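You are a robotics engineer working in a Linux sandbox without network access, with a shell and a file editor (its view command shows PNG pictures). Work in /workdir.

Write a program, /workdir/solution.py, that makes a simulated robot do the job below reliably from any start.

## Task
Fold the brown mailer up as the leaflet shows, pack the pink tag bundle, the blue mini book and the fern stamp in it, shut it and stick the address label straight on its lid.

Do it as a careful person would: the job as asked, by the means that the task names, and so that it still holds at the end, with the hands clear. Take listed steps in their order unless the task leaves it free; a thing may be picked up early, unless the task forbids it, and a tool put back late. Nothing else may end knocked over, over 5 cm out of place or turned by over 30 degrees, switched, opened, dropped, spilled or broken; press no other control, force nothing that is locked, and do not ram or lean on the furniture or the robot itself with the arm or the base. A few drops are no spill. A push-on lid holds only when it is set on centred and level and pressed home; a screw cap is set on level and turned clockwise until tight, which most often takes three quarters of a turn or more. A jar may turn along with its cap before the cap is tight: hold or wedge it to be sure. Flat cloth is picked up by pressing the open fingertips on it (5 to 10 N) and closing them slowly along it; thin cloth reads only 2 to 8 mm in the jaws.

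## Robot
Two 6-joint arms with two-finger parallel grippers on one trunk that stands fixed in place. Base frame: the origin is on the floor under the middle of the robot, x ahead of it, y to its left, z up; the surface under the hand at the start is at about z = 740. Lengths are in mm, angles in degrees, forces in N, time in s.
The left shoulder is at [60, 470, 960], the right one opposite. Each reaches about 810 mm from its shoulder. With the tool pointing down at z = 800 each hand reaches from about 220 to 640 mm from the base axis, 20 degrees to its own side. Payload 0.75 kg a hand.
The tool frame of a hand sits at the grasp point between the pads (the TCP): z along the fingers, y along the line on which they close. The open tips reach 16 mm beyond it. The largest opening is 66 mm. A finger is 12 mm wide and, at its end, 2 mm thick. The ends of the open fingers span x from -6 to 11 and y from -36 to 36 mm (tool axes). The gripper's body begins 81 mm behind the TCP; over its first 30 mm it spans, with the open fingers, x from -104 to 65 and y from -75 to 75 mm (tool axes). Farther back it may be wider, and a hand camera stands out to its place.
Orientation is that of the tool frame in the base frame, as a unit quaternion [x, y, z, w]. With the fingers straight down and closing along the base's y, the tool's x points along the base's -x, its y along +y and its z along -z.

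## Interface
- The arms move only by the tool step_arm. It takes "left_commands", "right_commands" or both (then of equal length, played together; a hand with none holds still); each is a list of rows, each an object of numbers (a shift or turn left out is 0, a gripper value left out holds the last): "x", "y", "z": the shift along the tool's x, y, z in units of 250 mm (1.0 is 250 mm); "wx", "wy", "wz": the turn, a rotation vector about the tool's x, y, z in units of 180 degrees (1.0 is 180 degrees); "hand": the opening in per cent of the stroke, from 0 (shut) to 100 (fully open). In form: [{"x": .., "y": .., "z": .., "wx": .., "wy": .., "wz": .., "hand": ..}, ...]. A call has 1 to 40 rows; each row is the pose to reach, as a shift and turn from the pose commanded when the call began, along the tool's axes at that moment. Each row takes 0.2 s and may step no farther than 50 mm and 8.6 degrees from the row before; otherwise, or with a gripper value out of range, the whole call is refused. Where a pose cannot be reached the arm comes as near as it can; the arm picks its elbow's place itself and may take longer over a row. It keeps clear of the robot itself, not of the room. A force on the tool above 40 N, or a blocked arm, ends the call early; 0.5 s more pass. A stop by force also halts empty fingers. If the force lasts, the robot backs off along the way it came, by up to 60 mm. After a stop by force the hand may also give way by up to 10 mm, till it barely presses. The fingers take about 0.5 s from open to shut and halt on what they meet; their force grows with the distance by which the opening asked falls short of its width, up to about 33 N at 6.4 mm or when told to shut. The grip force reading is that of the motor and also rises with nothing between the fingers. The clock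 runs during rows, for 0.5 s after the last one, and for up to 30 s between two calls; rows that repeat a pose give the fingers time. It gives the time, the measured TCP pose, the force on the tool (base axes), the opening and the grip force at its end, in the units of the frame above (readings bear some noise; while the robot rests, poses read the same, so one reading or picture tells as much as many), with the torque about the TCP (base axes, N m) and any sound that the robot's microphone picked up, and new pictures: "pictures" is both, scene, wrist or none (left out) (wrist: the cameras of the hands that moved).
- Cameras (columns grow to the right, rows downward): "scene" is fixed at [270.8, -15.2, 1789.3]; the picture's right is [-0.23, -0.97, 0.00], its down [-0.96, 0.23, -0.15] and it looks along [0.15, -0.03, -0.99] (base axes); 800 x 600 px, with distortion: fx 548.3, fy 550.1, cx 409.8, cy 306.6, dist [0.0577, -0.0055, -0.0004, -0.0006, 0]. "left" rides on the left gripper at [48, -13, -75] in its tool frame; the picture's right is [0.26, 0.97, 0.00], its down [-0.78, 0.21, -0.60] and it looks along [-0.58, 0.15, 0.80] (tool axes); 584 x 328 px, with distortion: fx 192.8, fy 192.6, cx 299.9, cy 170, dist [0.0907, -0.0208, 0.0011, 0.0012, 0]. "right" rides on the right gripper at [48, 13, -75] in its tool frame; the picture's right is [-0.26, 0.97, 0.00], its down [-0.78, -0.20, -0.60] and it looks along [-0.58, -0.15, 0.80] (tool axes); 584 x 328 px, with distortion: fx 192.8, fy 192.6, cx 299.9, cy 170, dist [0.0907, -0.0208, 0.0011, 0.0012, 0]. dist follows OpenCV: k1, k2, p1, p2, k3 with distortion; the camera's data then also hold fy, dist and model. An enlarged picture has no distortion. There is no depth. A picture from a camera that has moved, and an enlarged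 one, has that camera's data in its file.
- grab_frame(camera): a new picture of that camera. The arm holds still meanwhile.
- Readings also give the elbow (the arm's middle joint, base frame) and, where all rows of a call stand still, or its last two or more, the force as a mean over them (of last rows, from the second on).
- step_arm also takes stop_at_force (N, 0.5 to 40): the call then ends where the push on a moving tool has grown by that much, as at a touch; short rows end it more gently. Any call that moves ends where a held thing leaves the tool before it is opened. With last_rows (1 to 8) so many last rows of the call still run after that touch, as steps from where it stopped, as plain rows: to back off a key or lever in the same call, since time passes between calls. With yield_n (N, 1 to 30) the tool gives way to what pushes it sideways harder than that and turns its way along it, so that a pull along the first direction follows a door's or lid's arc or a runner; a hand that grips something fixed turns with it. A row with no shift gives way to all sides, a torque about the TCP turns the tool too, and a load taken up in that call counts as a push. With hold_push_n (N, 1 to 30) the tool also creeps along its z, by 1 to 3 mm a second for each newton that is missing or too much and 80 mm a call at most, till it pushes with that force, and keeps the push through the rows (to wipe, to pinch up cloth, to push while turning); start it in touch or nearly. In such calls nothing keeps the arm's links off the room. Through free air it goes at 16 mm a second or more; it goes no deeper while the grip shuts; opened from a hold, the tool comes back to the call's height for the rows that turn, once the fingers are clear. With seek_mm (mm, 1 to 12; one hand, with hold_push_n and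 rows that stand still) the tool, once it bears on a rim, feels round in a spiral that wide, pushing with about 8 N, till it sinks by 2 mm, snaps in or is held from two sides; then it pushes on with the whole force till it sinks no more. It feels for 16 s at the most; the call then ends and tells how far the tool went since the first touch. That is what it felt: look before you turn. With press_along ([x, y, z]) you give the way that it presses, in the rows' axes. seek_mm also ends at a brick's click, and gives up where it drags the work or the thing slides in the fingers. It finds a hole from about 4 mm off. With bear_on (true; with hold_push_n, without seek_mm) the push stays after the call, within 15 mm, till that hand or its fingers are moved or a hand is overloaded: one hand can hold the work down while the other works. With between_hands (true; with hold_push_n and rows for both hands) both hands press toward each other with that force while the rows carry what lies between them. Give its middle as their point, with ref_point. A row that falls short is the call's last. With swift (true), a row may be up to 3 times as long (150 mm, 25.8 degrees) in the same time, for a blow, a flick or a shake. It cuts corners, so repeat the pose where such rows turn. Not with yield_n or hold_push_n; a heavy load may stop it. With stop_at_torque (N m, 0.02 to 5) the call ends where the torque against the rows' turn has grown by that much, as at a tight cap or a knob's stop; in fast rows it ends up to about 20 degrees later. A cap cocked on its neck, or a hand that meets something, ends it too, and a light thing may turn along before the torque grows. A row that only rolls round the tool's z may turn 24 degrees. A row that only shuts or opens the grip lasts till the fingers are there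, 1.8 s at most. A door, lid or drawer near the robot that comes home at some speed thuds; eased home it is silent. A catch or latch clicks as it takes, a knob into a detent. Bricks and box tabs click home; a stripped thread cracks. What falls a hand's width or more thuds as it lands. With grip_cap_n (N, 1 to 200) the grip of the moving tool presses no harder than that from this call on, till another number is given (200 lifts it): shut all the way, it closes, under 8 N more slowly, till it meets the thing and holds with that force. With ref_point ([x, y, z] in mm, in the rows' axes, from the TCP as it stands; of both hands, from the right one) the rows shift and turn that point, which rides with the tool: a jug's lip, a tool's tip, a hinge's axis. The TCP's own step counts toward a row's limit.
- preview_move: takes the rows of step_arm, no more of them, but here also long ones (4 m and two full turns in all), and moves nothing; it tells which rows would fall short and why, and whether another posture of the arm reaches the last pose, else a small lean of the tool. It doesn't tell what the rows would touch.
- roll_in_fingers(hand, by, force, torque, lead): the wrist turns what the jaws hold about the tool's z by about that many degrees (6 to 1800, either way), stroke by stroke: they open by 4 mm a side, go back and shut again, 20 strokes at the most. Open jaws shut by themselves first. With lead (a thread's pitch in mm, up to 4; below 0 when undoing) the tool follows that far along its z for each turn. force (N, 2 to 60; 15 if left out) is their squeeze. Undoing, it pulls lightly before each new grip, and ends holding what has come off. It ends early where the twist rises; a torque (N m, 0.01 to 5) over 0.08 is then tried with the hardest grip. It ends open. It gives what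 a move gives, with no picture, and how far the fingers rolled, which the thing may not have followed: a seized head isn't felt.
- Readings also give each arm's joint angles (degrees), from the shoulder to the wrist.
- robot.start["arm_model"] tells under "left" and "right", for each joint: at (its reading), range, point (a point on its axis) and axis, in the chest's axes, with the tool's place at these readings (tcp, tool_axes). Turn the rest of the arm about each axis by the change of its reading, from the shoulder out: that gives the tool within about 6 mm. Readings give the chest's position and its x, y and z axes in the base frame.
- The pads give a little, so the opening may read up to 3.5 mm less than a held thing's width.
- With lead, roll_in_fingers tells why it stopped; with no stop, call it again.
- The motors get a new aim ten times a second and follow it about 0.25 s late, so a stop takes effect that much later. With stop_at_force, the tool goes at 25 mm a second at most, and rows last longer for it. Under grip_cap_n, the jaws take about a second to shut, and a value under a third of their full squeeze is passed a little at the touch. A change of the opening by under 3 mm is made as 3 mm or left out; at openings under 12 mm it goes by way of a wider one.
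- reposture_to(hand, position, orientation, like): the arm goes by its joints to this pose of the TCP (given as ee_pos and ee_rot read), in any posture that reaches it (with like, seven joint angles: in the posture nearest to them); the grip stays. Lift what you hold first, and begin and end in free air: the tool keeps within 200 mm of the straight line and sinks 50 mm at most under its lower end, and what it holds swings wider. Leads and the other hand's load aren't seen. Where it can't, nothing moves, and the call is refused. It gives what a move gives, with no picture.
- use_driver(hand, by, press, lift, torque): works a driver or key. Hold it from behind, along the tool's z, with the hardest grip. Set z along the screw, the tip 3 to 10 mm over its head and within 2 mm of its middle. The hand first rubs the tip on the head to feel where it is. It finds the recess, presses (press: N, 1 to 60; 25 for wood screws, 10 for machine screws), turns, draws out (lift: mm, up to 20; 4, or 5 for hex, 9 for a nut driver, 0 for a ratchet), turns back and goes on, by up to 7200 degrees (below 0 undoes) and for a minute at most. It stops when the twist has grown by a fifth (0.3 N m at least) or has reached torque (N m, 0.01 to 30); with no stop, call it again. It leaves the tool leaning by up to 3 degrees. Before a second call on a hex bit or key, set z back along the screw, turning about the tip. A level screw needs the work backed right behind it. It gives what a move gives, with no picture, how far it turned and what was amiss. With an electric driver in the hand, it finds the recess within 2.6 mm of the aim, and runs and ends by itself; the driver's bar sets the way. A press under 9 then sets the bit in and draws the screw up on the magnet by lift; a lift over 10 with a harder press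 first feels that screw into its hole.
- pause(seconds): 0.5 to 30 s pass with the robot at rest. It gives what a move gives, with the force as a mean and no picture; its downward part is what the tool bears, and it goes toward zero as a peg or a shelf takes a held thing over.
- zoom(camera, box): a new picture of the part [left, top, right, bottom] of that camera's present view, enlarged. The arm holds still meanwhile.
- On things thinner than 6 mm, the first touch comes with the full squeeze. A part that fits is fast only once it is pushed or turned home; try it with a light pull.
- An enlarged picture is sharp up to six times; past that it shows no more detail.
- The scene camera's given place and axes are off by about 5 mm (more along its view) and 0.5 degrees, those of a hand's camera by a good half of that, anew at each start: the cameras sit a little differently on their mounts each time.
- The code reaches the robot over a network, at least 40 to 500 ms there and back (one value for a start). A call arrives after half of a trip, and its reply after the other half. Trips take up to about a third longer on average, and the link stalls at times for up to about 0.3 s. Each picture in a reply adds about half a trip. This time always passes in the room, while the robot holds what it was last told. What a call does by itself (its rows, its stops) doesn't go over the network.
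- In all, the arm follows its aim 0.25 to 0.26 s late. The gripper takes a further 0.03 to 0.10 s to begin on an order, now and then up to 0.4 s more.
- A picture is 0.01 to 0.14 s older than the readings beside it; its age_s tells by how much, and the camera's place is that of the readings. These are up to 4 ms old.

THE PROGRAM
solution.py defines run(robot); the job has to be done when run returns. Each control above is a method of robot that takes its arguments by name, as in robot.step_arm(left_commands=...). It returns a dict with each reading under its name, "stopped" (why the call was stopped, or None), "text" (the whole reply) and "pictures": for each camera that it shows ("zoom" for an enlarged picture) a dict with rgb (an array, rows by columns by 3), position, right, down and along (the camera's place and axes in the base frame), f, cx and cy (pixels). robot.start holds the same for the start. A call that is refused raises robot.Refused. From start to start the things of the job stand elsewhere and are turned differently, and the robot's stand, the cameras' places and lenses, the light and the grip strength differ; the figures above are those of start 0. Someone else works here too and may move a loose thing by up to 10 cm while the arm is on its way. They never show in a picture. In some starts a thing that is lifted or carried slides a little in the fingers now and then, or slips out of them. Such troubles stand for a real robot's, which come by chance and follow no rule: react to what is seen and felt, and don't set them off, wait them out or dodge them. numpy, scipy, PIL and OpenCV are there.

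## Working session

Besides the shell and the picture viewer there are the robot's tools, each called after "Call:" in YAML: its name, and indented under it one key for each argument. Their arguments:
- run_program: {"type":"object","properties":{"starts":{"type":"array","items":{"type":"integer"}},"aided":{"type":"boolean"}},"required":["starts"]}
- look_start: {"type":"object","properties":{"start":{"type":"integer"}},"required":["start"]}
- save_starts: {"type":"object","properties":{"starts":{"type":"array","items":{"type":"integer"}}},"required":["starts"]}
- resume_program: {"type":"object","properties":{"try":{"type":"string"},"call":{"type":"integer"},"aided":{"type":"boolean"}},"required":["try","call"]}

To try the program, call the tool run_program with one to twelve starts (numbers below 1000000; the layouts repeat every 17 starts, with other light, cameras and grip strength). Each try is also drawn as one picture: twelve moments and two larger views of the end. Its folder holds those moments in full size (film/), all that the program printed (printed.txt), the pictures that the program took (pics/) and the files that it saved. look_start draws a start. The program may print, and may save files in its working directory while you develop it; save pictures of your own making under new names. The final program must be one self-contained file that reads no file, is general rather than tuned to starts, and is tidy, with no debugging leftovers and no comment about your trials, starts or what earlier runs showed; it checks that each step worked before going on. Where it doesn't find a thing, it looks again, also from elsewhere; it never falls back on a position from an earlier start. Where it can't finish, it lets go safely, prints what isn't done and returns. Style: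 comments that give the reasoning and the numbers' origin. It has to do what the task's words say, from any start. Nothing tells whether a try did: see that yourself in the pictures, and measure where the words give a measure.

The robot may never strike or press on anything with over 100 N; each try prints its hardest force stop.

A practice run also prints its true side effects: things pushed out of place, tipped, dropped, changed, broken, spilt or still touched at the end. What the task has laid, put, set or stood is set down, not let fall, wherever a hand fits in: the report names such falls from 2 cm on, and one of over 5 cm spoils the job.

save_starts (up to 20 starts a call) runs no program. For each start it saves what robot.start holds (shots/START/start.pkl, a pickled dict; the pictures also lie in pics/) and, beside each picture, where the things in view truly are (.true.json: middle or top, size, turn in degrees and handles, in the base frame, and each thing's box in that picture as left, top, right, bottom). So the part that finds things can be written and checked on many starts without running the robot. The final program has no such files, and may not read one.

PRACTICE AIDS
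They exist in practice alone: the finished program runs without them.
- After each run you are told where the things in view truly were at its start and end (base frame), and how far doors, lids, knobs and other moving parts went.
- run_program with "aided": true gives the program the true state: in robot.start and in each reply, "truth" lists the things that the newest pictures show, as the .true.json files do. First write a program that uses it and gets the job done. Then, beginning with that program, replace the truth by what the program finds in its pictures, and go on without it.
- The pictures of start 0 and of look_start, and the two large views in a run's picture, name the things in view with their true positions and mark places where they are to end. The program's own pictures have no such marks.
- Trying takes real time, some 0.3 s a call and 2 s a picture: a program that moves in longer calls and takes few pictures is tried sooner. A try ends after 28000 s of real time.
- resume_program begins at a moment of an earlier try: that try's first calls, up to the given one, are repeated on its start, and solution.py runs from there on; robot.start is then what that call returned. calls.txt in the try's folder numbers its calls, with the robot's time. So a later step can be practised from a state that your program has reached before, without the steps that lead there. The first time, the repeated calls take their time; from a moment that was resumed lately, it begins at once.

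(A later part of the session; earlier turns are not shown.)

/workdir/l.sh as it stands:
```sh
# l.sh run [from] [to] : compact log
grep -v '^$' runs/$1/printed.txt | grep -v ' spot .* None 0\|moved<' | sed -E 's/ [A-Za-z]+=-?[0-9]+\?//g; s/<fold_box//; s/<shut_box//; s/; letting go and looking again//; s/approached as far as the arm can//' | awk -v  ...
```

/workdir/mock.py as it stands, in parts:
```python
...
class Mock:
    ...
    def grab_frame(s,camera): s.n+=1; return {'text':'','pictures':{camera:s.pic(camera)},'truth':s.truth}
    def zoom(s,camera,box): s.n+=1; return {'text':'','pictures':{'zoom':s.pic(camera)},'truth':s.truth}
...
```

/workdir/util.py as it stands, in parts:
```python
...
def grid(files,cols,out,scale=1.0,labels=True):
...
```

View /workdir/view/g.png

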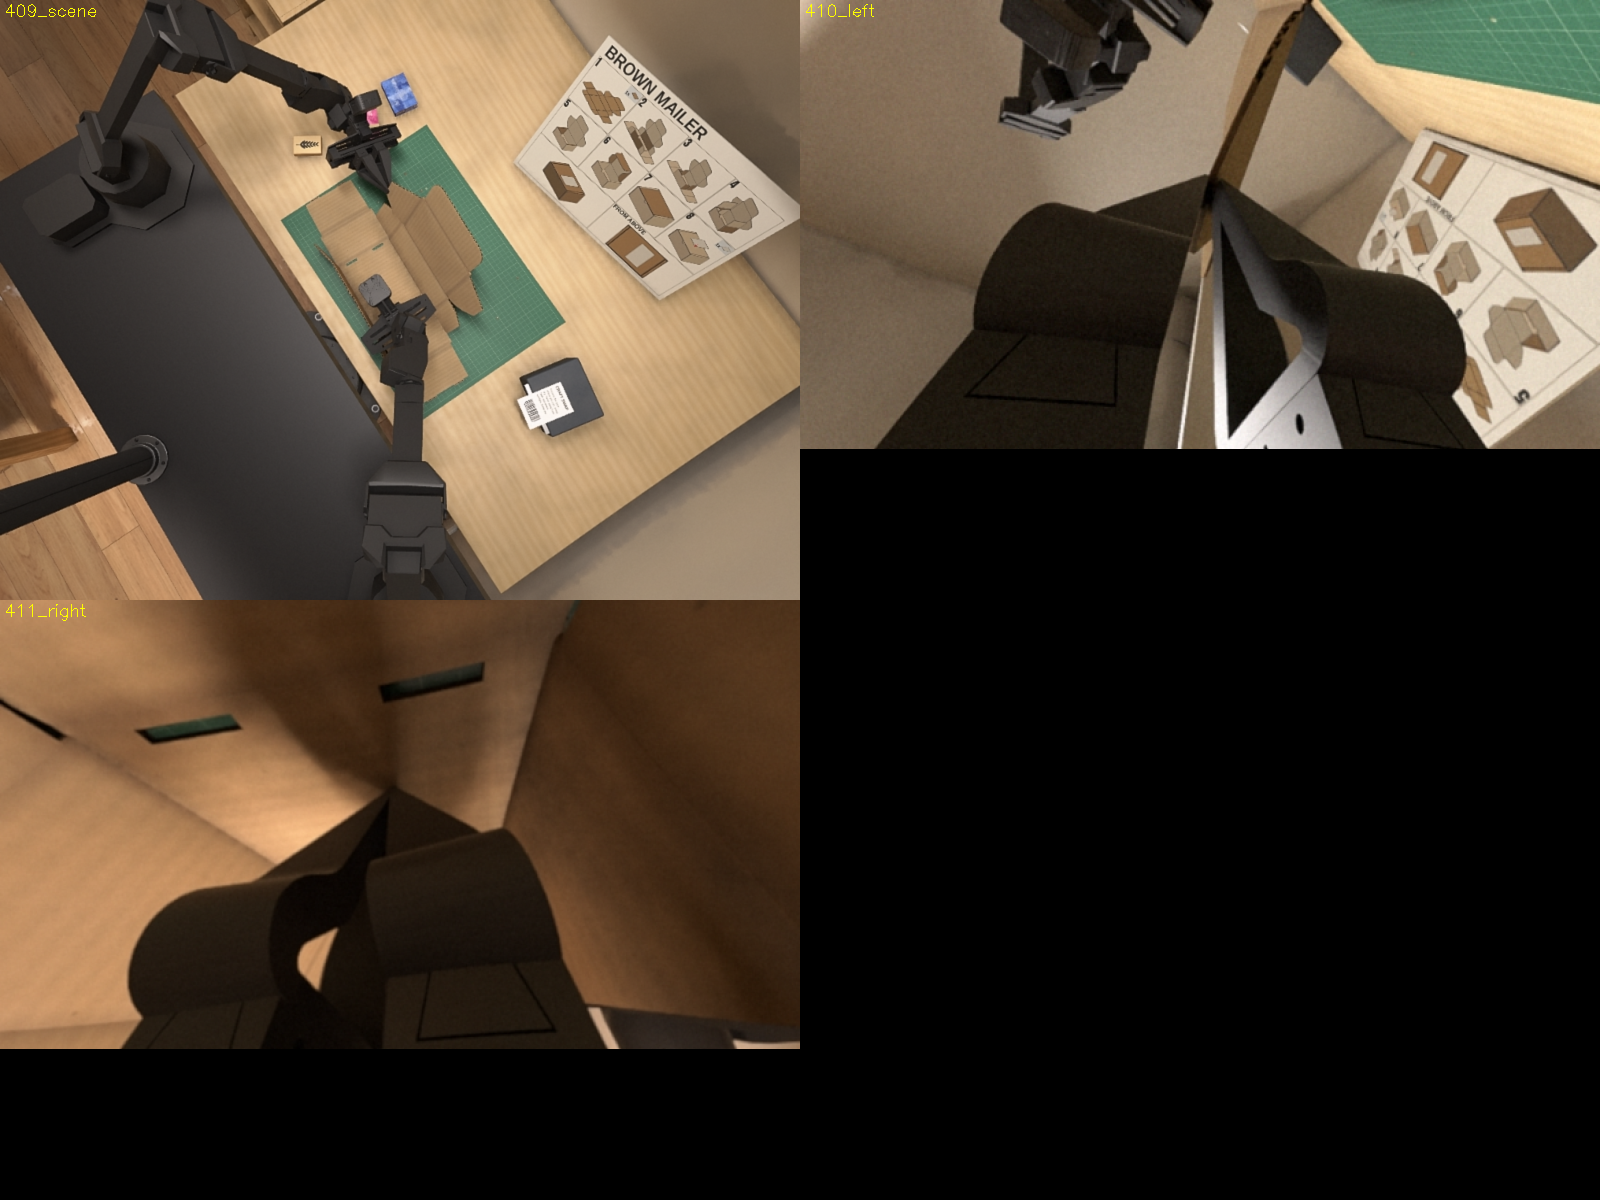

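```bash
cd /workdir && cat > pk.py <<'EOF'
def run(robot):
    print('\n'.join(l for l in robot.start['text'].split('\n') if l.startswith(('left_ee','left_con','left_gr','left_wr')) or not l.startswith(('left','right','chest')))[:900])
    T={}
    for c in ('scene','left','right'):
        r=robot.grab_frame(camera=c)
        T.update({t['name']:t for t in r.get('truth') or []})
    robot.zoom(camera='scene',box=[330,110,490,230])
    print({n[13:]:t['now'] for n,t in T.items() if 'now' in t})
    print('\n'*4000)
EOF
cp pk.py solution.py
```

```text
(no output)
```

Call:
resume_program:
  try: "068_start100"
  call: 359
  aided: true

```text
start 100: the program ran to its end; ended at 621 s after 4 calls; force stops 0; side effects: parcel is still touched; parcel left dust is still touched; picture: runs/071_start100/film.png
truly, at the start (base frame, mm): brown mailer middle [310.0, 61.0, 741.0], turned -79.0 degrees; pink tag bundle middle [501.0, 339.0, 748.0], turned -115.0 degrees; brown mailer inside top [314.0, 62.0, 743.0], turned -79.0 degrees; blue mini book middle [600.0, 365.0, 748.0], turned 80.0 degrees; fern stamp middle [373.0, 380.0, 748.0], turned -32.0 degrees; address label middle [467.0, -340.0, 815.0], turned -101.0 degrees; brown mailer left back ear middle [383.0, 195.0, 741.0], turned to 0.0 degrees (shut 90.0, open 0.0); brown mailer left inner wall middle [271.0, 267.0, 741.0], turned to 0.0 degrees (shut 90.0, open 0.0); brown mailer left wall top middle [278.0, 228.0, 741.0], turned to 0.0 degrees (shut 90.0, open 0.0); brown mailer left lid wing middle [481.0, 205.0, 741.0], turned to 0.0 degrees (shut 90.0, open 0.0); brown mailer left outer wall middle [286.0, 189.0, 741.0], turned to 0.0 degrees (shut 90.0, open 0.0); brown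 mailer right outer wall middle [334.0, -66.0, 741.0], turned to 0.0 degrees (shut 90.0, open 0.0); brown mailer right wall top middle [342.0, -105.0, 741.0], turned to 0.0 degrees (shut 90.0, open 0.0); brown mailer right back ear middle [427.0, -36.0, 741.0], turned to 0.0 degrees (shut 90.0, open 0.0); brown mailer right inner wall middle [349.0, -144.0, 741.0], turned to 0.0 degrees (shut 90.0, open 0.0); brown mailer right front ear middle [237.0, -72.0, 741.0], turned to -0.0 degrees (shut 90.0, open 0.0)
truly, at the end (base frame, mm): brown mailer middle [338.0, 30.0, 741.0], turned -92.0 degrees; pink tag bundle middle [501.0, 339.0, 748.0], turned -115.0 degrees; blue mini book middle [600.0, 365.0, 748.0], turned 80.0 degrees; fern stamp middle [373.0, 380.0, 748.0], turned -32.0 degrees; address label middle [467.0, -340.0, 815.0], turned -101.0 degrees; brown mailer left lid wing middle [525.0, 129.0, 790.0], turned to 34.3 degrees (shut 90.0, open 0.0); brown mailer front wall middle [274.0, 32.0, 778.0], turned to 87.0 degrees (shut 90.0, open 0.0); brown mailer right outer wall middle [334.0, -100.0, 742.0], turned to 0.0 degrees (shut 90.0, open 0.0); brown mailer right front ear middle [264.0, -85.0, 776.0], turned to -14.3 degrees (shut 90.0, open 0.0); brown mailer left back ear middle [437.0, 145.0, 748.0], turned to 0.0 degrees (shut 90.0, open 0.0); brown mailer right wall top middle [333.0, -140.0, 742.0], turned to 0.0 degrees (shut 90.0, open 0.0); brown mailer back wall middle [435.0, 27.0, 748.0], turned to 10.2 degrees (shut 90.0, open 0.0); brown mailer right back ear middle [430.0, -90.0, 748.0], turned to 0.0 degrees (shut 90.0, open 0.0); brown mailer lid middle [527.0, 24.0, 776.0], turned to 10.5 degrees (shut 90.0, open 0.0); brown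 mailer right inner wall middle [331.0, -179.0, 742.0], turned to -0.0 degrees (shut 90.0, open 0.0); brown mailer tuck flap middle [614.0, 22.0, 808.0], turned to 0.0 degrees (shut 90.0, open 0.0)
truly, parts that move: brown mailer left back ear turns from 90 (shut) to 0 (open) degrees: 0 at the start, 0 to 0 on the way, 0 at the end; brown mailer left inner wall turns from 90 (shut) to 0 (open) degrees: 0 at the start, 0 to 0 on the way, -0 at the end; brown mailer left wall top turns from 90 (shut) to 0 (open) degrees: 0 at the start, 0 to 0 on the way, 0 at the end; brown mailer left lid wing turns from 90 (shut) to 0 (open) degrees: 0 at the start, 0 to 54.9 on the way, 34.3 at the end; brown mailer left outer wall turns from 90 (shut) to 0 (open) degrees: 0 at the start, 0 to 0 on the way, 0 at the end; brown mailer right outer wall turns from 90 (shut) to 0 (open) degrees: 0 at the start, 0 to 0.1 on the way, 0 at the end; brown mailer right wall top turns from 90 (shut) to 0 (open) degrees: 0 at the start, 0 to 0 on the way, 0 at the end; brown mailer right back ear turns from 90 (shut) to 0 (open) degrees: 0 at the start, 0 to 0 on the way, 0 at the end
```

```bash
cd /workdir && grep -v '^$' runs/071_start100/printed.txt; python3 -c "
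from util import *
import glob
fs=sorted(glob.glob('runs/071_start100/pics/*.png'))
print(fs)
grid([fs[-3],fs[-1]],2,'view/g.png',1.0)"
```

```text
t: 619.9
left_ee_pos: [512.9, 166.1, 821.5]
left_ee_rot: [0.08, 0.842, -0.503, 0.18]
left_contact_force: [-5.6, 3.3, 4.5]
left_wrist_torque: [0.13, 0.23, 0.18]
left_gripper_width: 2.3
left_grasp_force: 17.4
{'left lid wing': 34.3, 'front wall': 87.0, 'right outer wall': 0.0, 'right front ear': -14.3, 'left back ear': 0.0, 'right wall top': 0.0, 'back wall': 10.2, 'right back ear': 0.0, 'lid': 10.5, 'right inner wall': -0.0, 'tuck flap': 0.0}
['runs/071_start100/pics/408_scene.png', 'runs/071_start100/pics/409_left.png', 'runs/071_start100/pics/410_right.png', 'runs/071_start100/pics/411_zoom.png']
```

View /workdir/view/g.png

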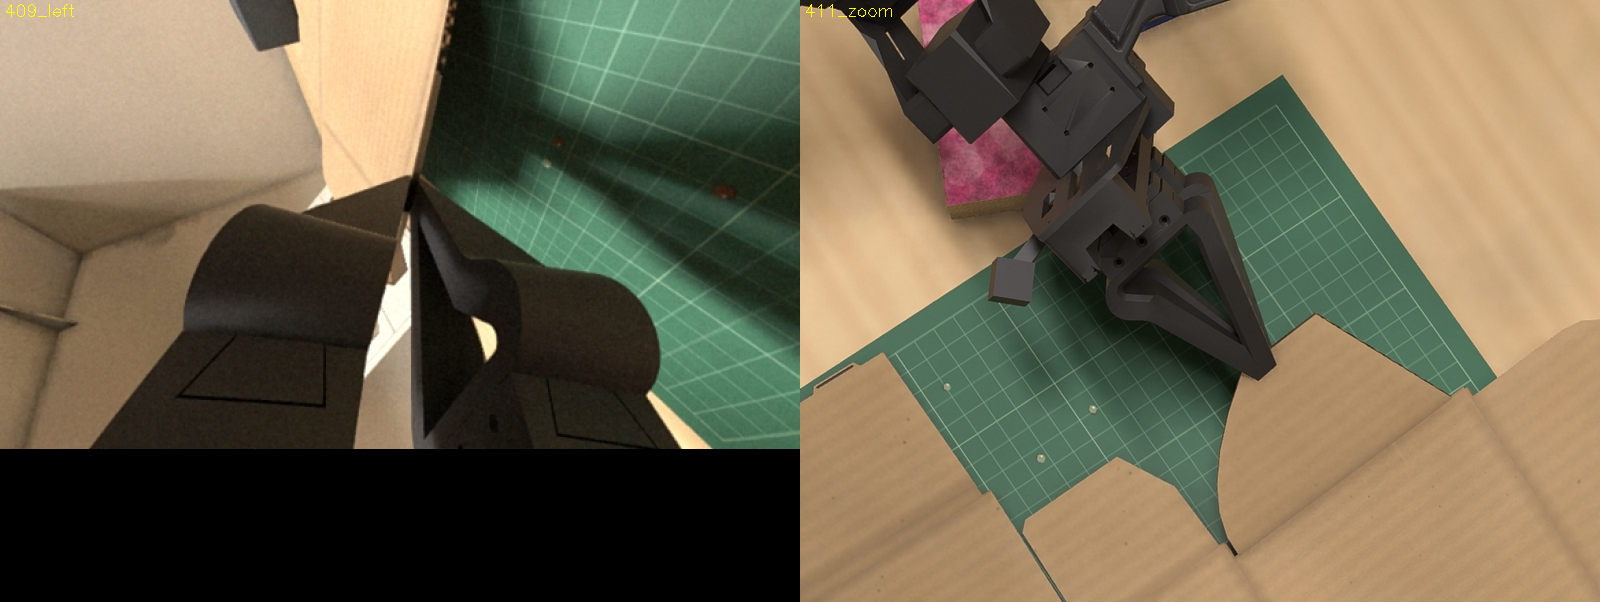

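```bash
cd /workdir && for d in runs/06[4-7]_*; do echo -n "${d#runs/} "; grep -E '^[0-9]+ [0-9]+s (hook<)?raise_back' $d/printed.txt | tail -2 | sed -E 's/^[0-9]+ [0-9]+s //; s/<fold_box//; s/ F(e[LR])?=-?[0-9?]+//g; s/\| err.*//' | tr '\n' ' '; grep -E ' raise_back:' $d/trace.txt | tail -4 | sed -E 's/.* w //' | tr '\n' ' '; echo; done
```

```text
064_start8 
065_start8 
066_start34 hook<raise_back: wL=11? @335,-28,0.9  raise_back: B=82 @336,-30,-2.1  1.9 1.9 0.0 2.6 
066_start35 hook<raise_back: wL=11? @328,36,-2.0  raise_back: B=81 flap=2? wL=5 @317,31,-7.0  1.8 1.9 0.0 2.9 
066_start36 hook<raise_back: wL=12? @327,35,0.2  raise_back: B=82 wL=2 @319,32,-2.8  1.8 2.1 0.0 2.4 
066_start37 hook<raise_back: wL=12? @323,-30,-0.2  raise_back: B=83 BeL=-8? BeR=-8 @320,-30,-3.2  1.9 1.9 0.0 2.7 
066_start38 hook<raise_back: wL=9? @320,-32,0.3  raise_back: B=82 wL=2 @322,-35,-2.7  1.7 2.0 0.0 3.4 
066_start39 hook<raise_back: wL=8? @324,32,2.0  raise_back: B=83 BeL=-6 BeR=-6 @320,29,-1.0  1.9 2.0 0.0 2.6 
066_start40 hook<raise_back: wL=8? @329,36,0.9  raise_back: B=80 lid=2 wL=2 @305,35,-1.1  1.7 2.0 0.0 2.3 
066_start43 hook<raise_back: BeL=2? wL=2? wR=10? @327,-83,2.2  raise_back: B=83 lid=-2 flap=2? wR=3 @302,-80,4.2  2.0 2.0 0.0 2.2 
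066_start44 hook<raise_back: lid=2? wL=8? @327,34,1.1  raise_back: B=82 @310,32,0.1  2.0 2.2 0.0 2.3 
066_start45 hook<raise_back: wL=11? wR=2? @324,39,0.1  raise_back: B=82 @311,36,-2.9  2.0 2.1 0.0 2.2 
066_start46 hook<raise_back: wL=8? @323,-29,0.6  raise_back: B=81 lid=2 wL=3 @315,-31,-1.4  1.9 2.2 0.0 2.6 
066_start48 hook<raise_back: wL=11? @324,36,-0.3  raise_back: B=82 flap=3? wL=3 @305,34,-2.3  1.8 1.9 0.0 2.2 
067_start49 hook<raise_back: wL=10? @325,36,0.7  raise_back: B=82 flap=2? @307,32,-0.3  2.0 2.0 0.0 2.3 
067_start50 hook<raise_back: wL=13? @325,-7,0.9  raise_back: B=84 lid=-3 BeL=-2? wL=2 @323,-8,-2.1  1.9 1.9 0.0 2.9 
067_start51 hook<raise_back: wL=10? @335,-27,1.0  raise_back: B=82 @324,-28,-0.0  1.9 2.2 0.0 2.6 
067_start53 hook<raise_back: lid=2? wL=12? @327,34,1.1  raise_back: B=82 wL=3 @311,29,-2.9  1.7 2.0 0.0 2.3 
067_start55 hook<raise_back: BeL=-2? wL=9? wR=2? @322,-28,1.3  raise_back: B=82 lid=-2 @307,-28,0.3  2.1 2.3 0.0 2.3 
067_start56 hook<raise_back: wL=10? BeR=2? @328,31,2.1  raise_back: B=82 @319,31,0.1  1.8 2.0 0.0 2.3 
067_start58 hook<raise_back: lid=2? flap=-2? wL=8? BeR=2? @328,33,1.3  raise_back: B=80 @316,33,0.3  2.1 2.3 0.0 2.5 
067_start59 hook<raise_back: wL=10? @329,19,0.7  raise_back: B=81 lid=2 BeL=-4? BeR=-4 @325,17,-2.3  2.0 2.2 0.0 2.6 
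067_start60 hook<raise_back: wR=9? @324,-80,1.3  raise_back: B=82 BeL=-6? BeR=-6 @310,-77,4.3  1.9 1.9 0.0 2.4 
067_start62 hook<raise_back: wL=10? wR=3? @324,41,-0.9  raise_back: B=81 wL=3 @312,38,-4.9  2.0 2.0 0.0 2.3 
067_start64 hook<raise_back: lid=2? wL=9? @324,-28,0.1  raise_back: B=82 flap=2? @311,-30,0.1  1.9 2.3 0.0 2.3 
067_start65 hook<raise_back: wL=9? @322,35,0.6  raise_back: B=80 flap=2? wL=2 @302,33,-1.4  1.9 2.3 0.0 2.3 
```

```bash
cd /workdir && cat src/j_pack.py && cat ed.py x1.py
```

```text
# ---------------------------------------------------------------- packing and shutting
def off_centre(b, arm, name):
    """How far a thing in the jaws is off their middle along its length, as far as the hand's camera can tell."""
    tip, R = arm.pose()
    meant = Thing(tip + (ITEMS[name][2] / 2 - 5) * Z, np.degrees(np.arctan2(R[1, 0], R[0, 0])), ITEMS[name])
    seen = spot_thing(b, close_up(b, arm, meant.corners(30)), name, meant, 40, 0.7, (-4, 0, 4))
    return abs((seen.centre - meant.centre) @ R[:, 0]) if seen else 0


def pack(b, name):
    """Lay one thing in the middle of the box, on top of those that are there."""
    arm = b.left
    b.release(arm)
    thing = find(b, name)
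    if np.all(np.abs(b.mailer.local(thing.centre)[:2]) < (55, 80)):
        # It is in the box already, as when it has slipped out of the fingers there.
        return b.packed.append(name)

    def hand(heading):
        """Leaning by 8 degrees keeps the camera clear of the open lid."""
        return pointing(heading, 82, 180)

    def way_in():
        level = CARD + sum(ITEMS[done][2] for done in b.packed)
        return [(b.mailer.at(4, v, w), hand(b.mailer.yaw))
                for v, w in ((190, 130), (0, 115), (0, level + 13), (0, level + 5))]

    def way_up(flip):
        return [(thing.centre + (w - thing.size[2] / 2) * Z, hand(thing.yaw + flip)) for w in (120, 30, 5)]
    rating, q, flip = max(((*arm.posture_for(way_up(flip) + way_up(flip)[:1] + way_in()), flip)
                           for flip in (0, 180)), key=lambda option: option[0])
    if rating < -2:
        raise Failed('the %s is out of reach' % name)
    b.repose(arm, q)
    b.duty[arm], arm.opening = 'working', min(100, (thing.size[1] + 20) / (2 * JAW))
    b.move({arm: [(way_up(flip)[0][0] - 50 * Z,)]})
    thing = confirm(b, arm, name)
    above, near, down = way_up(flip)
    b.move({arm: [near]})
    b.settle(arm)
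    b.move({arm: [down]}, step=8)
    b.settle(arm)
    b.grip(arm, 8)

    def held():
        # The pads give by up to 3.5 mm.
        if not -5 < arm.width - thing.size[1] < 4:
            raise Failed('the %s is not between the jaws' % name)
    held()
    # Front and back wall leave 118 mm between them.
    if off_centre(b, arm, name) > (118 - thing.size[0]) / 2:
        raise Failed('the %s is gripped too far from its middle' % name)
    arm.carrying = True
    b.move({arm: [above] + way_in()[:1]}, step=20)
    held()
    b.look()
    _, over, near, down = way_in()
    b.move({arm: [over]}, step=20)
    b.settle(arm)
    held()
    b.move({arm: [near]}, step=12)
    b.settle(arm)
    b.move({arm: [down, (None, None, None, -2 * Z), ()]}, step=4)
    held()
    arm.carrying = False
    b.ungrip(arm, (thing.size[1] + 10) / (2 * JAW))
    b.leave(arm, over[0], way_in()[0][0])
    b.moved()
    b.packed.append(name)


def fold_flap(b):
    """Crease the tuck flap no further than tucking needs: its spring is what holds the lid shut."""
    arm = b.left
    b.clamp(b.right, Mailer(*HOME) if b.mailer.apart(Mailer(*HOME)) > 15 else None)

    def grip(a, flip, opening=0, back=0):
        R, t = b.panel('flap', {'flap': a})
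        z = vec(-sind(15), -cosd(15), 0)
        return R @ (vec(300, 62, CARD / 2) - back * z) + t, R @ axes(z, flip * Z), opening
    start, top = b.mailer.folds['flap'], 112
    flip = max((1, -1), key=lambda flip: arm.posture_for(
        [grip(start, flip, back=90)] + [grip(a, flip) for a in (start, 55, top)])[0])
    b.enter(arm, [grip(start, flip, back=90)] + [grip(a, flip) for a in (start, 55, top, 62)], 60)
    b.move({arm: [grip(start, flip, 60, back) for back in (90, 30, 0)]})
    b.settle(arm)
    b.move({arm: [grip(start, flip, opening) for opening in (40, 20, 0, 0, 0)]})
    if not 0.8 < arm.width < 7:
        raise Failed('the flap is not between the jaws')
    b.move({arm: [grip(a, flip) for a in np.linspace(start, top, 13)[1:]]}, step=12)
    b.settle(arm)
    b.move({arm: [grip(a, flip) for a in np.linspace(top - 10, 62, 5)]}, step=12)
    b.ungrip(arm, 40)
    b.leave(arm, grip(62, flip, back=90)[0])
    b.look({'flap': 60, 'lid': b.mailer.folds['lid']})


def fold_wing(b, arm):
    """Push a wing round with one finger, then squeeze it flat on the lid so that it stays past square."""
    name = named('wing', arm)
    b.clamp(b.other(arm))
    lid, t = b.panel('lid', {})
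    R = lid @ axes(vec(-sind(25), -arm.sign * cosd(25), 0), Z)
    R = R @ turn(180 * Z) if R[2, 0] > 0 else R

    def behind(a, out=0, push=False):
        """The front finger behind the wing; while pushing it leads by what the lid and the arm give."""
        r = np.interp(a, (0, 60, 90, 140), (52, 54, 50, 45))
        lead, force = np.interp(a, (-15, 15, 60, 100), (0, 7, 7, 0)), np.interp(a, (-15, 15, 140), (0, 0.8, 1.2))
        point = vec(194, arm.sign * (81.7 + r * cosd(a) + out), CARD / 2 + r * sind(a) + push * lead - 100 * JAW)
        return lid @ point + t, R, 100, push * force * lid @ vec(0, -arm.sign * sind(a), cosd(a))
    start = min(b.mailer.folds[name], 90) - 15
    sweep = [behind(a, push=True) for a in np.linspace(start, 135, 11)[1:]]
    b.enter(arm, sweep, 100)
    b.move({arm: [behind(start, 70), behind(start)]})
    b.settle(arm)
    b.move({arm: sweep}, step=10)
    flat = lid @ vec(194, arm.sign * 42, 1.5 * CARD) + t
    b.move({arm: [(flat, R, 30, FREE), (flat, R, 0), (), ()]}, step=6, grip_cap_n=6)
    b.wait(3)
    if not 4 < arm.width < 14:
        raise Failed('wing and lid are not between the jaws')
    b.ungrip(arm, 30)
    b.move({arm: [behind(135), behind(110), behind(90), behind(90, 70)]}, step=12)
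    b.leave(arm)
    b.look({name: 100, 'lid': b.mailer.folds['lid']})


def shut_lid(b):
    """One hand spans lid and flap, swings them down and tucks the flap in behind the front wall."""
    arm = b.right
    b.steady(b.left)

    def lid_spot(a, r, off=0):
        return b.mailer.copy({'lid': a}).point('lid', 255 - r, -25, -off)

    def span(rear, front, tilt):
        d = (rear - front) @ b.mailer.R
        R = b.mailer.R @ turn(Y * np.degrees(np.arctan2(-d[2], d[0]))) @ pointing(90, tilt)
        return (rear + front) / 2, R, min(100, np.linalg.norm(d) / (2 * JAW))

    def both(a, flap, r, off=0, tilt=66):
        """One fingertip on the lid, r from the flap's crease, and one on the flap."""
        return span(lid_spot(a, r, off), b.mailer.copy({'lid': a, 'flap': flap}).point('flap', 295, -25, 0), tilt)

    def lid_only(a, r):
        return span(lid_spot(a, r), lid_spot(a, r) - b.mailer.R @ vec(66, 0, 6), 66)
    start = b.mailer.folds['lid']
    swing = [both(a, 86 + a / 5, 12 + a * a / 90) for a in (10, 25, 40, 48) if a > start + 4]
    # The open lid is at the end of the arm's reach, and leaning toward the shoulder gains some.
    choices = [both(start, 86 + start / 5, 12 + max(start, 0) ** 2 / 90, 8, tilt) for tilt in (66, 60, 54, 48)]
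    first = arm.choose(choices, lambda pose: [(pose[0] + 42 * Z, pose[1]), pose])
    b.enter(arm, [(first[0] + 42 * Z, first[1]), first, *swing, both(66, 120, 40), lid_only(90, 25)], first[2])
    b.move({arm: [(b.at(arm, 20, 200, 235),), (first[0] + 42 * Z,)]})
    b.move({arm: [first] + swing}, step=8)
    if start < 52 or b.mailer.folds['flap'] < 85:
        # The flap must be at 106 degrees as it passes the front wall; the jaws' play takes up the rest.
        tuck = [both(50, 108, 40), both(50, 124, 38), ()] + [both(a, 124, 38) for a in (55, 60, 66)]
        b.move({arm: tuck + [(), both(66, 100, 40)]}, step=5)
    b.move({arm: [lid_only(67, 38), lid_only(70, 36)]}, step=5)
    # A flap that stands on the front wall stops the lid at 59 degrees, 16 mm short.
    if arm.miss()[2] > 11:
        raise Failed('the flap has caught on the front wall')
    b.mailer.folds.update(lid=68, flap=105)
    b.moved()
    b.move({arm: [lid_only(72, 35), lid_only(80, 30), lid_only(88, 25)]}, step=5)
    b.move({arm: [(*lid_only(90, 25), -8 * Z), (), ()]}, step=3)
    b.leave(arm, lid_only(90, 25)[0] + 100 * Z)
    b.release(b.left)
    b.look({'lid': 91, 'flap': 88})


def shut_box(b):
    b.look()
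    b.until(lambda: b.mailer.folds['flap'] > 45, lambda: fold_flap(b))
    for arm in b.arms:
        b.until(lambda: b.mailer.folds[named('wing', arm)] > 88, lambda: fold_wing(b, arm))
    b.release(*b.arms)
    b.look()
    b.until(lambda: b.mailer.folds['back'] + b.mailer.folds['lid'] > 175, lambda: shut_lid(b))


# ---------------------------------------------------------------- the label
LAYING = 50     # slope of the hand that lays the label, steep enough to keep it off the platform


def label_hand(heading, slope, swivel):
    """Jaws on the faces of a label that slopes down along its length; the fingers come in askew by swivel."""
    return pointing(heading, slope, 90) @ turn(Y * swivel)


def raised(length, angle, slope):
    """Where the fingertips are from the label's middle, when this much of its far 60 mm stands up at this angle.

    The near 30 mm stay in line with the fingers, which hold 12 mm of them.
    """
    return vec(length - 15, 0, 0) + length * vec(-cosd(angle), 0, sind(angle)) + 18 * vec(-cosd(slope), 0, sind(slope))


def on_lid(b, u, w):
    """A point over the middle line of the label's place."""
    return b.mailer.at(u, LABEL_PLACE, LID_TOP + w)


def peel_label(b, arm):
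    """Peel the label off the feeder by its free end; gives the swivel with which it is held."""
    label = find(b, 'label')

    def poses(slope, swivel):
        R, under = label_hand(label.yaw, slope, swivel), label.at(-27, 0)
        return [(p, R) for p in (under - 40 * R[:, 2] + 90 * Z, under - 40 * R[:, 2], under, under + 160 * Z)]

    def rating(choice):
        least, q = arm.posture_for(poses(*choice))
        for pose in poses(*choice) if least > 0 else ():
            q = arm.solve(*pose, q)
            least = min(least, arm.headroom(q) - 8)
        return min(least, 7)
    # Where the feeder stands near the robot's platform, the hand has to come more steeply.
    slope, swivel = max(((slope, swivel) for slope in (46, 54, 62) for swivel in (0, 14, -14)), key=rating)
    way = poses(slope, swivel)
    b.swing(arm, *way[0], way[1:])
    b.duty[arm], arm.opening = 'working', 56
    b.move({arm: [way[1]]})
    b.settle(arm)
    label = confirm(b, arm, 'label')
    way = poses(slope, swivel)
    b.move({arm: way[1:3]}, step=8)
    b.settle(arm)
    # The hand rises as it shuts, so that the lower finger lifts the label's end without sliding on the glue.
    b.move({arm: [(None, None, 42), (), ()]})
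    b.move({arm: [(label.at(*raised(0, 0, slope) * (1, 1, part)), None, 42 - 32 * part)
                  for part in (0.25, 0.5, 0.75, 1)]})
    b.grip(arm, 10)
    b.move({arm: [(label.at(*raised(length, 36, slope)),) for length in (5, 10, 20, 30, 45, 60)]
            + [(label.at(*raised(60, 36, slope) + (-20, 0, 16)),)]}, step=4)
    b.move({arm: way[3:]}, step=15)
    return swivel


def label_in_hand(b, arm, swivel):
    """Show the label to the other hand's camera; gives how far it has slid along and across, and its true swivel."""
    other, heading = b.other(arm), 65
    b.swing(arm, on_lid(b, 0, 140) - 110 * Y, label_hand(heading, LAYING, swivel))
    b.watch(other)
    b.move({other: [(b.aside(other) + vec(40, -70, 110),)]})
    b.settle(arm)
    # The label sags by 5 degrees, and its middle is 33 mm beyond the fingertips.
    (tip, R), plane = arm.pose(), turn(Z * heading) @ turn(Y * (LAYING + 5))
    middle = tip + 33 * plane[:, 0]
    shot = close_up(b, other, middle + 70 * np.array([X, Z, -X, -Z]))
    score, shift, skew = recognise(shot, shot.view(None), 'label', middle, plane, 20, 0.7, range(-25, 26))
    b.leave(other)
    if score > CONVINCING and np.linalg.norm(shift) < 17:
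        return turn(-skew * Z) @ (33 * X + shift) - 33 * X, swivel - skew * np.sign(R[2, 1])
    if arm.width < 0.25:
        raise Failed('the label is not in the hand')
    return np.zeros(3), swivel


def stick_label(b):
    """Set the label's far end down on the lid and lay the rest down from there."""
    arm, other = b.right, b.left
    swivel = peel_label(b, arm)
    b.look()
    slid, swivel = label_in_hand(b, arm, swivel)
    R, shift = label_hand(b.mailer.yaw, LAYING, swivel), b.mailer.R @ turn(Y * LAYING) @ slid
    b.swing(arm, on_lid(b, 0, 160), R, [(on_lid(b, u, w), R) for u, w in ((0, 70), (-27, 15), (-56, 13))])
    b.move({arm: [(on_lid(b, 0, 100),)]}, step=15)
    # Under its own weight the label hangs at 57 degrees.
    for angle, above in ((57, 8), (57, 0), (42, 0), (28, 0), (14, 0), (2, 0)):
        u, _, w = raised(60, angle, LAYING)
        b.move({arm: [(on_lid(b, u, w + above) - shift, R)]}, step=4)
        b.settle(arm, within=2)
    # The other hand holds the label down while the finger slides out from under the glue.
    b.press({other: (on_lid(b, 26, 0), b.aim(other, -100, 54))}, 5)
    b.duty[other] = 'lid'
    b.ungrip(arm, 15)
    b.move({arm: [(on_lid(b, u, w) - shift,) for u, w in ((-32, 13), (-44, 12), (-56, 13))]}, step=3)
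    b.leave(arm, on_lid(b, -60, 55), b.mailer.at(-50, -150, 150))
    b.stuck = True


def smooth_label(b):
    """Press the label down all over, two spots at a time, from the middle outward."""
    arm = b.left
    b.release(arm)
    b.look()
    meant = Thing(on_lid(b, 0, 0), b.mailer.yaw, SIZES['label'])
    label = inspect(b, None, 'label', meant) or inspect(b, arm, 'label', meant)
    R = b.aim(arm, -90, 66)
    b.enter(arm, [(on_lid(b, 0, 5), R)], 0)
    b.move({arm: [(on_lid(b, 0, 55),)]})
    for v in (0, 21, -21):
        for u, opening in ((0, 40), (7, 100), (-7, 100)):
            spot = (label or meant).at(u, v, 1)
            b.move({arm: [(spot + 10 * Z, R, opening)]}, step=10)
            b.move({arm: [(spot,), (None, None, None, -6 * Z), (), (None, None, None, FREE), (spot + 10 * Z,)]}, step=4)
    b.leave(arm, arm.pose()[0] + 60 * Z)
    if not label:
        raise Failed('the label was not seen in its place on the lid')
    print('The label lies %.0f degrees off straight.' % abs(label.yaw - meant.yaw))


def run(robot):
    b = Bench(robot)
    steps = [('finding the things', survey), ('folding the mailer', fold_box),
             *[('packing the ' + name, lambda b, name=name: b.until(lambda: name in b.packed, lambda: pack(b, name), 6))
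               for name in ITEMS],
             ('shutting the mailer', shut_box),
             ('sticking the label on', lambda b: b.until(lambda: b.stuck, lambda: stick_label(b))),
             ('smoothing the label', smooth_label)]
    for i, (_, step) in enumerate(steps):
        try:
            step(b)
        except (Failed, robot.Refused) as trouble:
            print('Stopped: %s. Not done: %s.' % (trouble, ', '.join(what for what, _ in steps[i:])))
            # A hand that is stopped on its way out gets another go from where it then is.
            for _ in range(3):
                with suppress(Failed, robot.Refused):
                    b.let_go()
            return
    print('The mailer is folded, packed, shut and labelled.')
def sub(f,a,b):
    f='src/'+f+'.py' if '.' not in f else f
    s=open(f).read(); assert s.count(a)==1,(f,a,s.count(a)); open(f,'w').write(s.replace(a,b))
real_swing=Robot.swing
def swing(s,arm,tip,R,later=()):
    rating,q=arm.posture_for([(tip,R),*later])
    if rating<3:
        print('rating',round(rating,1),arm.side,caller(),short(s.mailer) if s.mailer else '')
        if rating<0:
          for q in arm.postures(tip,R):
            print('  from',q.round())
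            for k in range(len(later)):
                r=arm.room(q,later[:k+1]); qq=q
                for p in later[:k+1]:
                    for part in (.25,.5,.75,1):
                        a,Ra=arm.pose(qq); qq2=arm.solve(a+(p[0]-a)*part,turn(turn_of(p[1]@Ra.T)*part)@Ra,qq)
                        if qq2 is None: break
                        qq=qq2
                print('    ',k,round(r),qq.round())
    return real_swing(s,arm,tip,R,later)
Robot.swing=swing
real_slide=Bench.slide
def slide(s,g):
    print('slide',caller(),g.x,g.y); real_slide(s,g)
Bench.slide=slide
real_plan=Robot.plan
def plan(s,*a):
    try: return real_plan(s,*a)
    except Failed as e: print(e); raise
Robot.plan=plan
real_curl=curl_strip
def curl_strip(b,arm):
    real_curl(b,arm); b.mailer.folds["front"]=84 if arm.sign>0 else 89; b.mailer.folds['back']=82 if arm.sign>0 else 89
```

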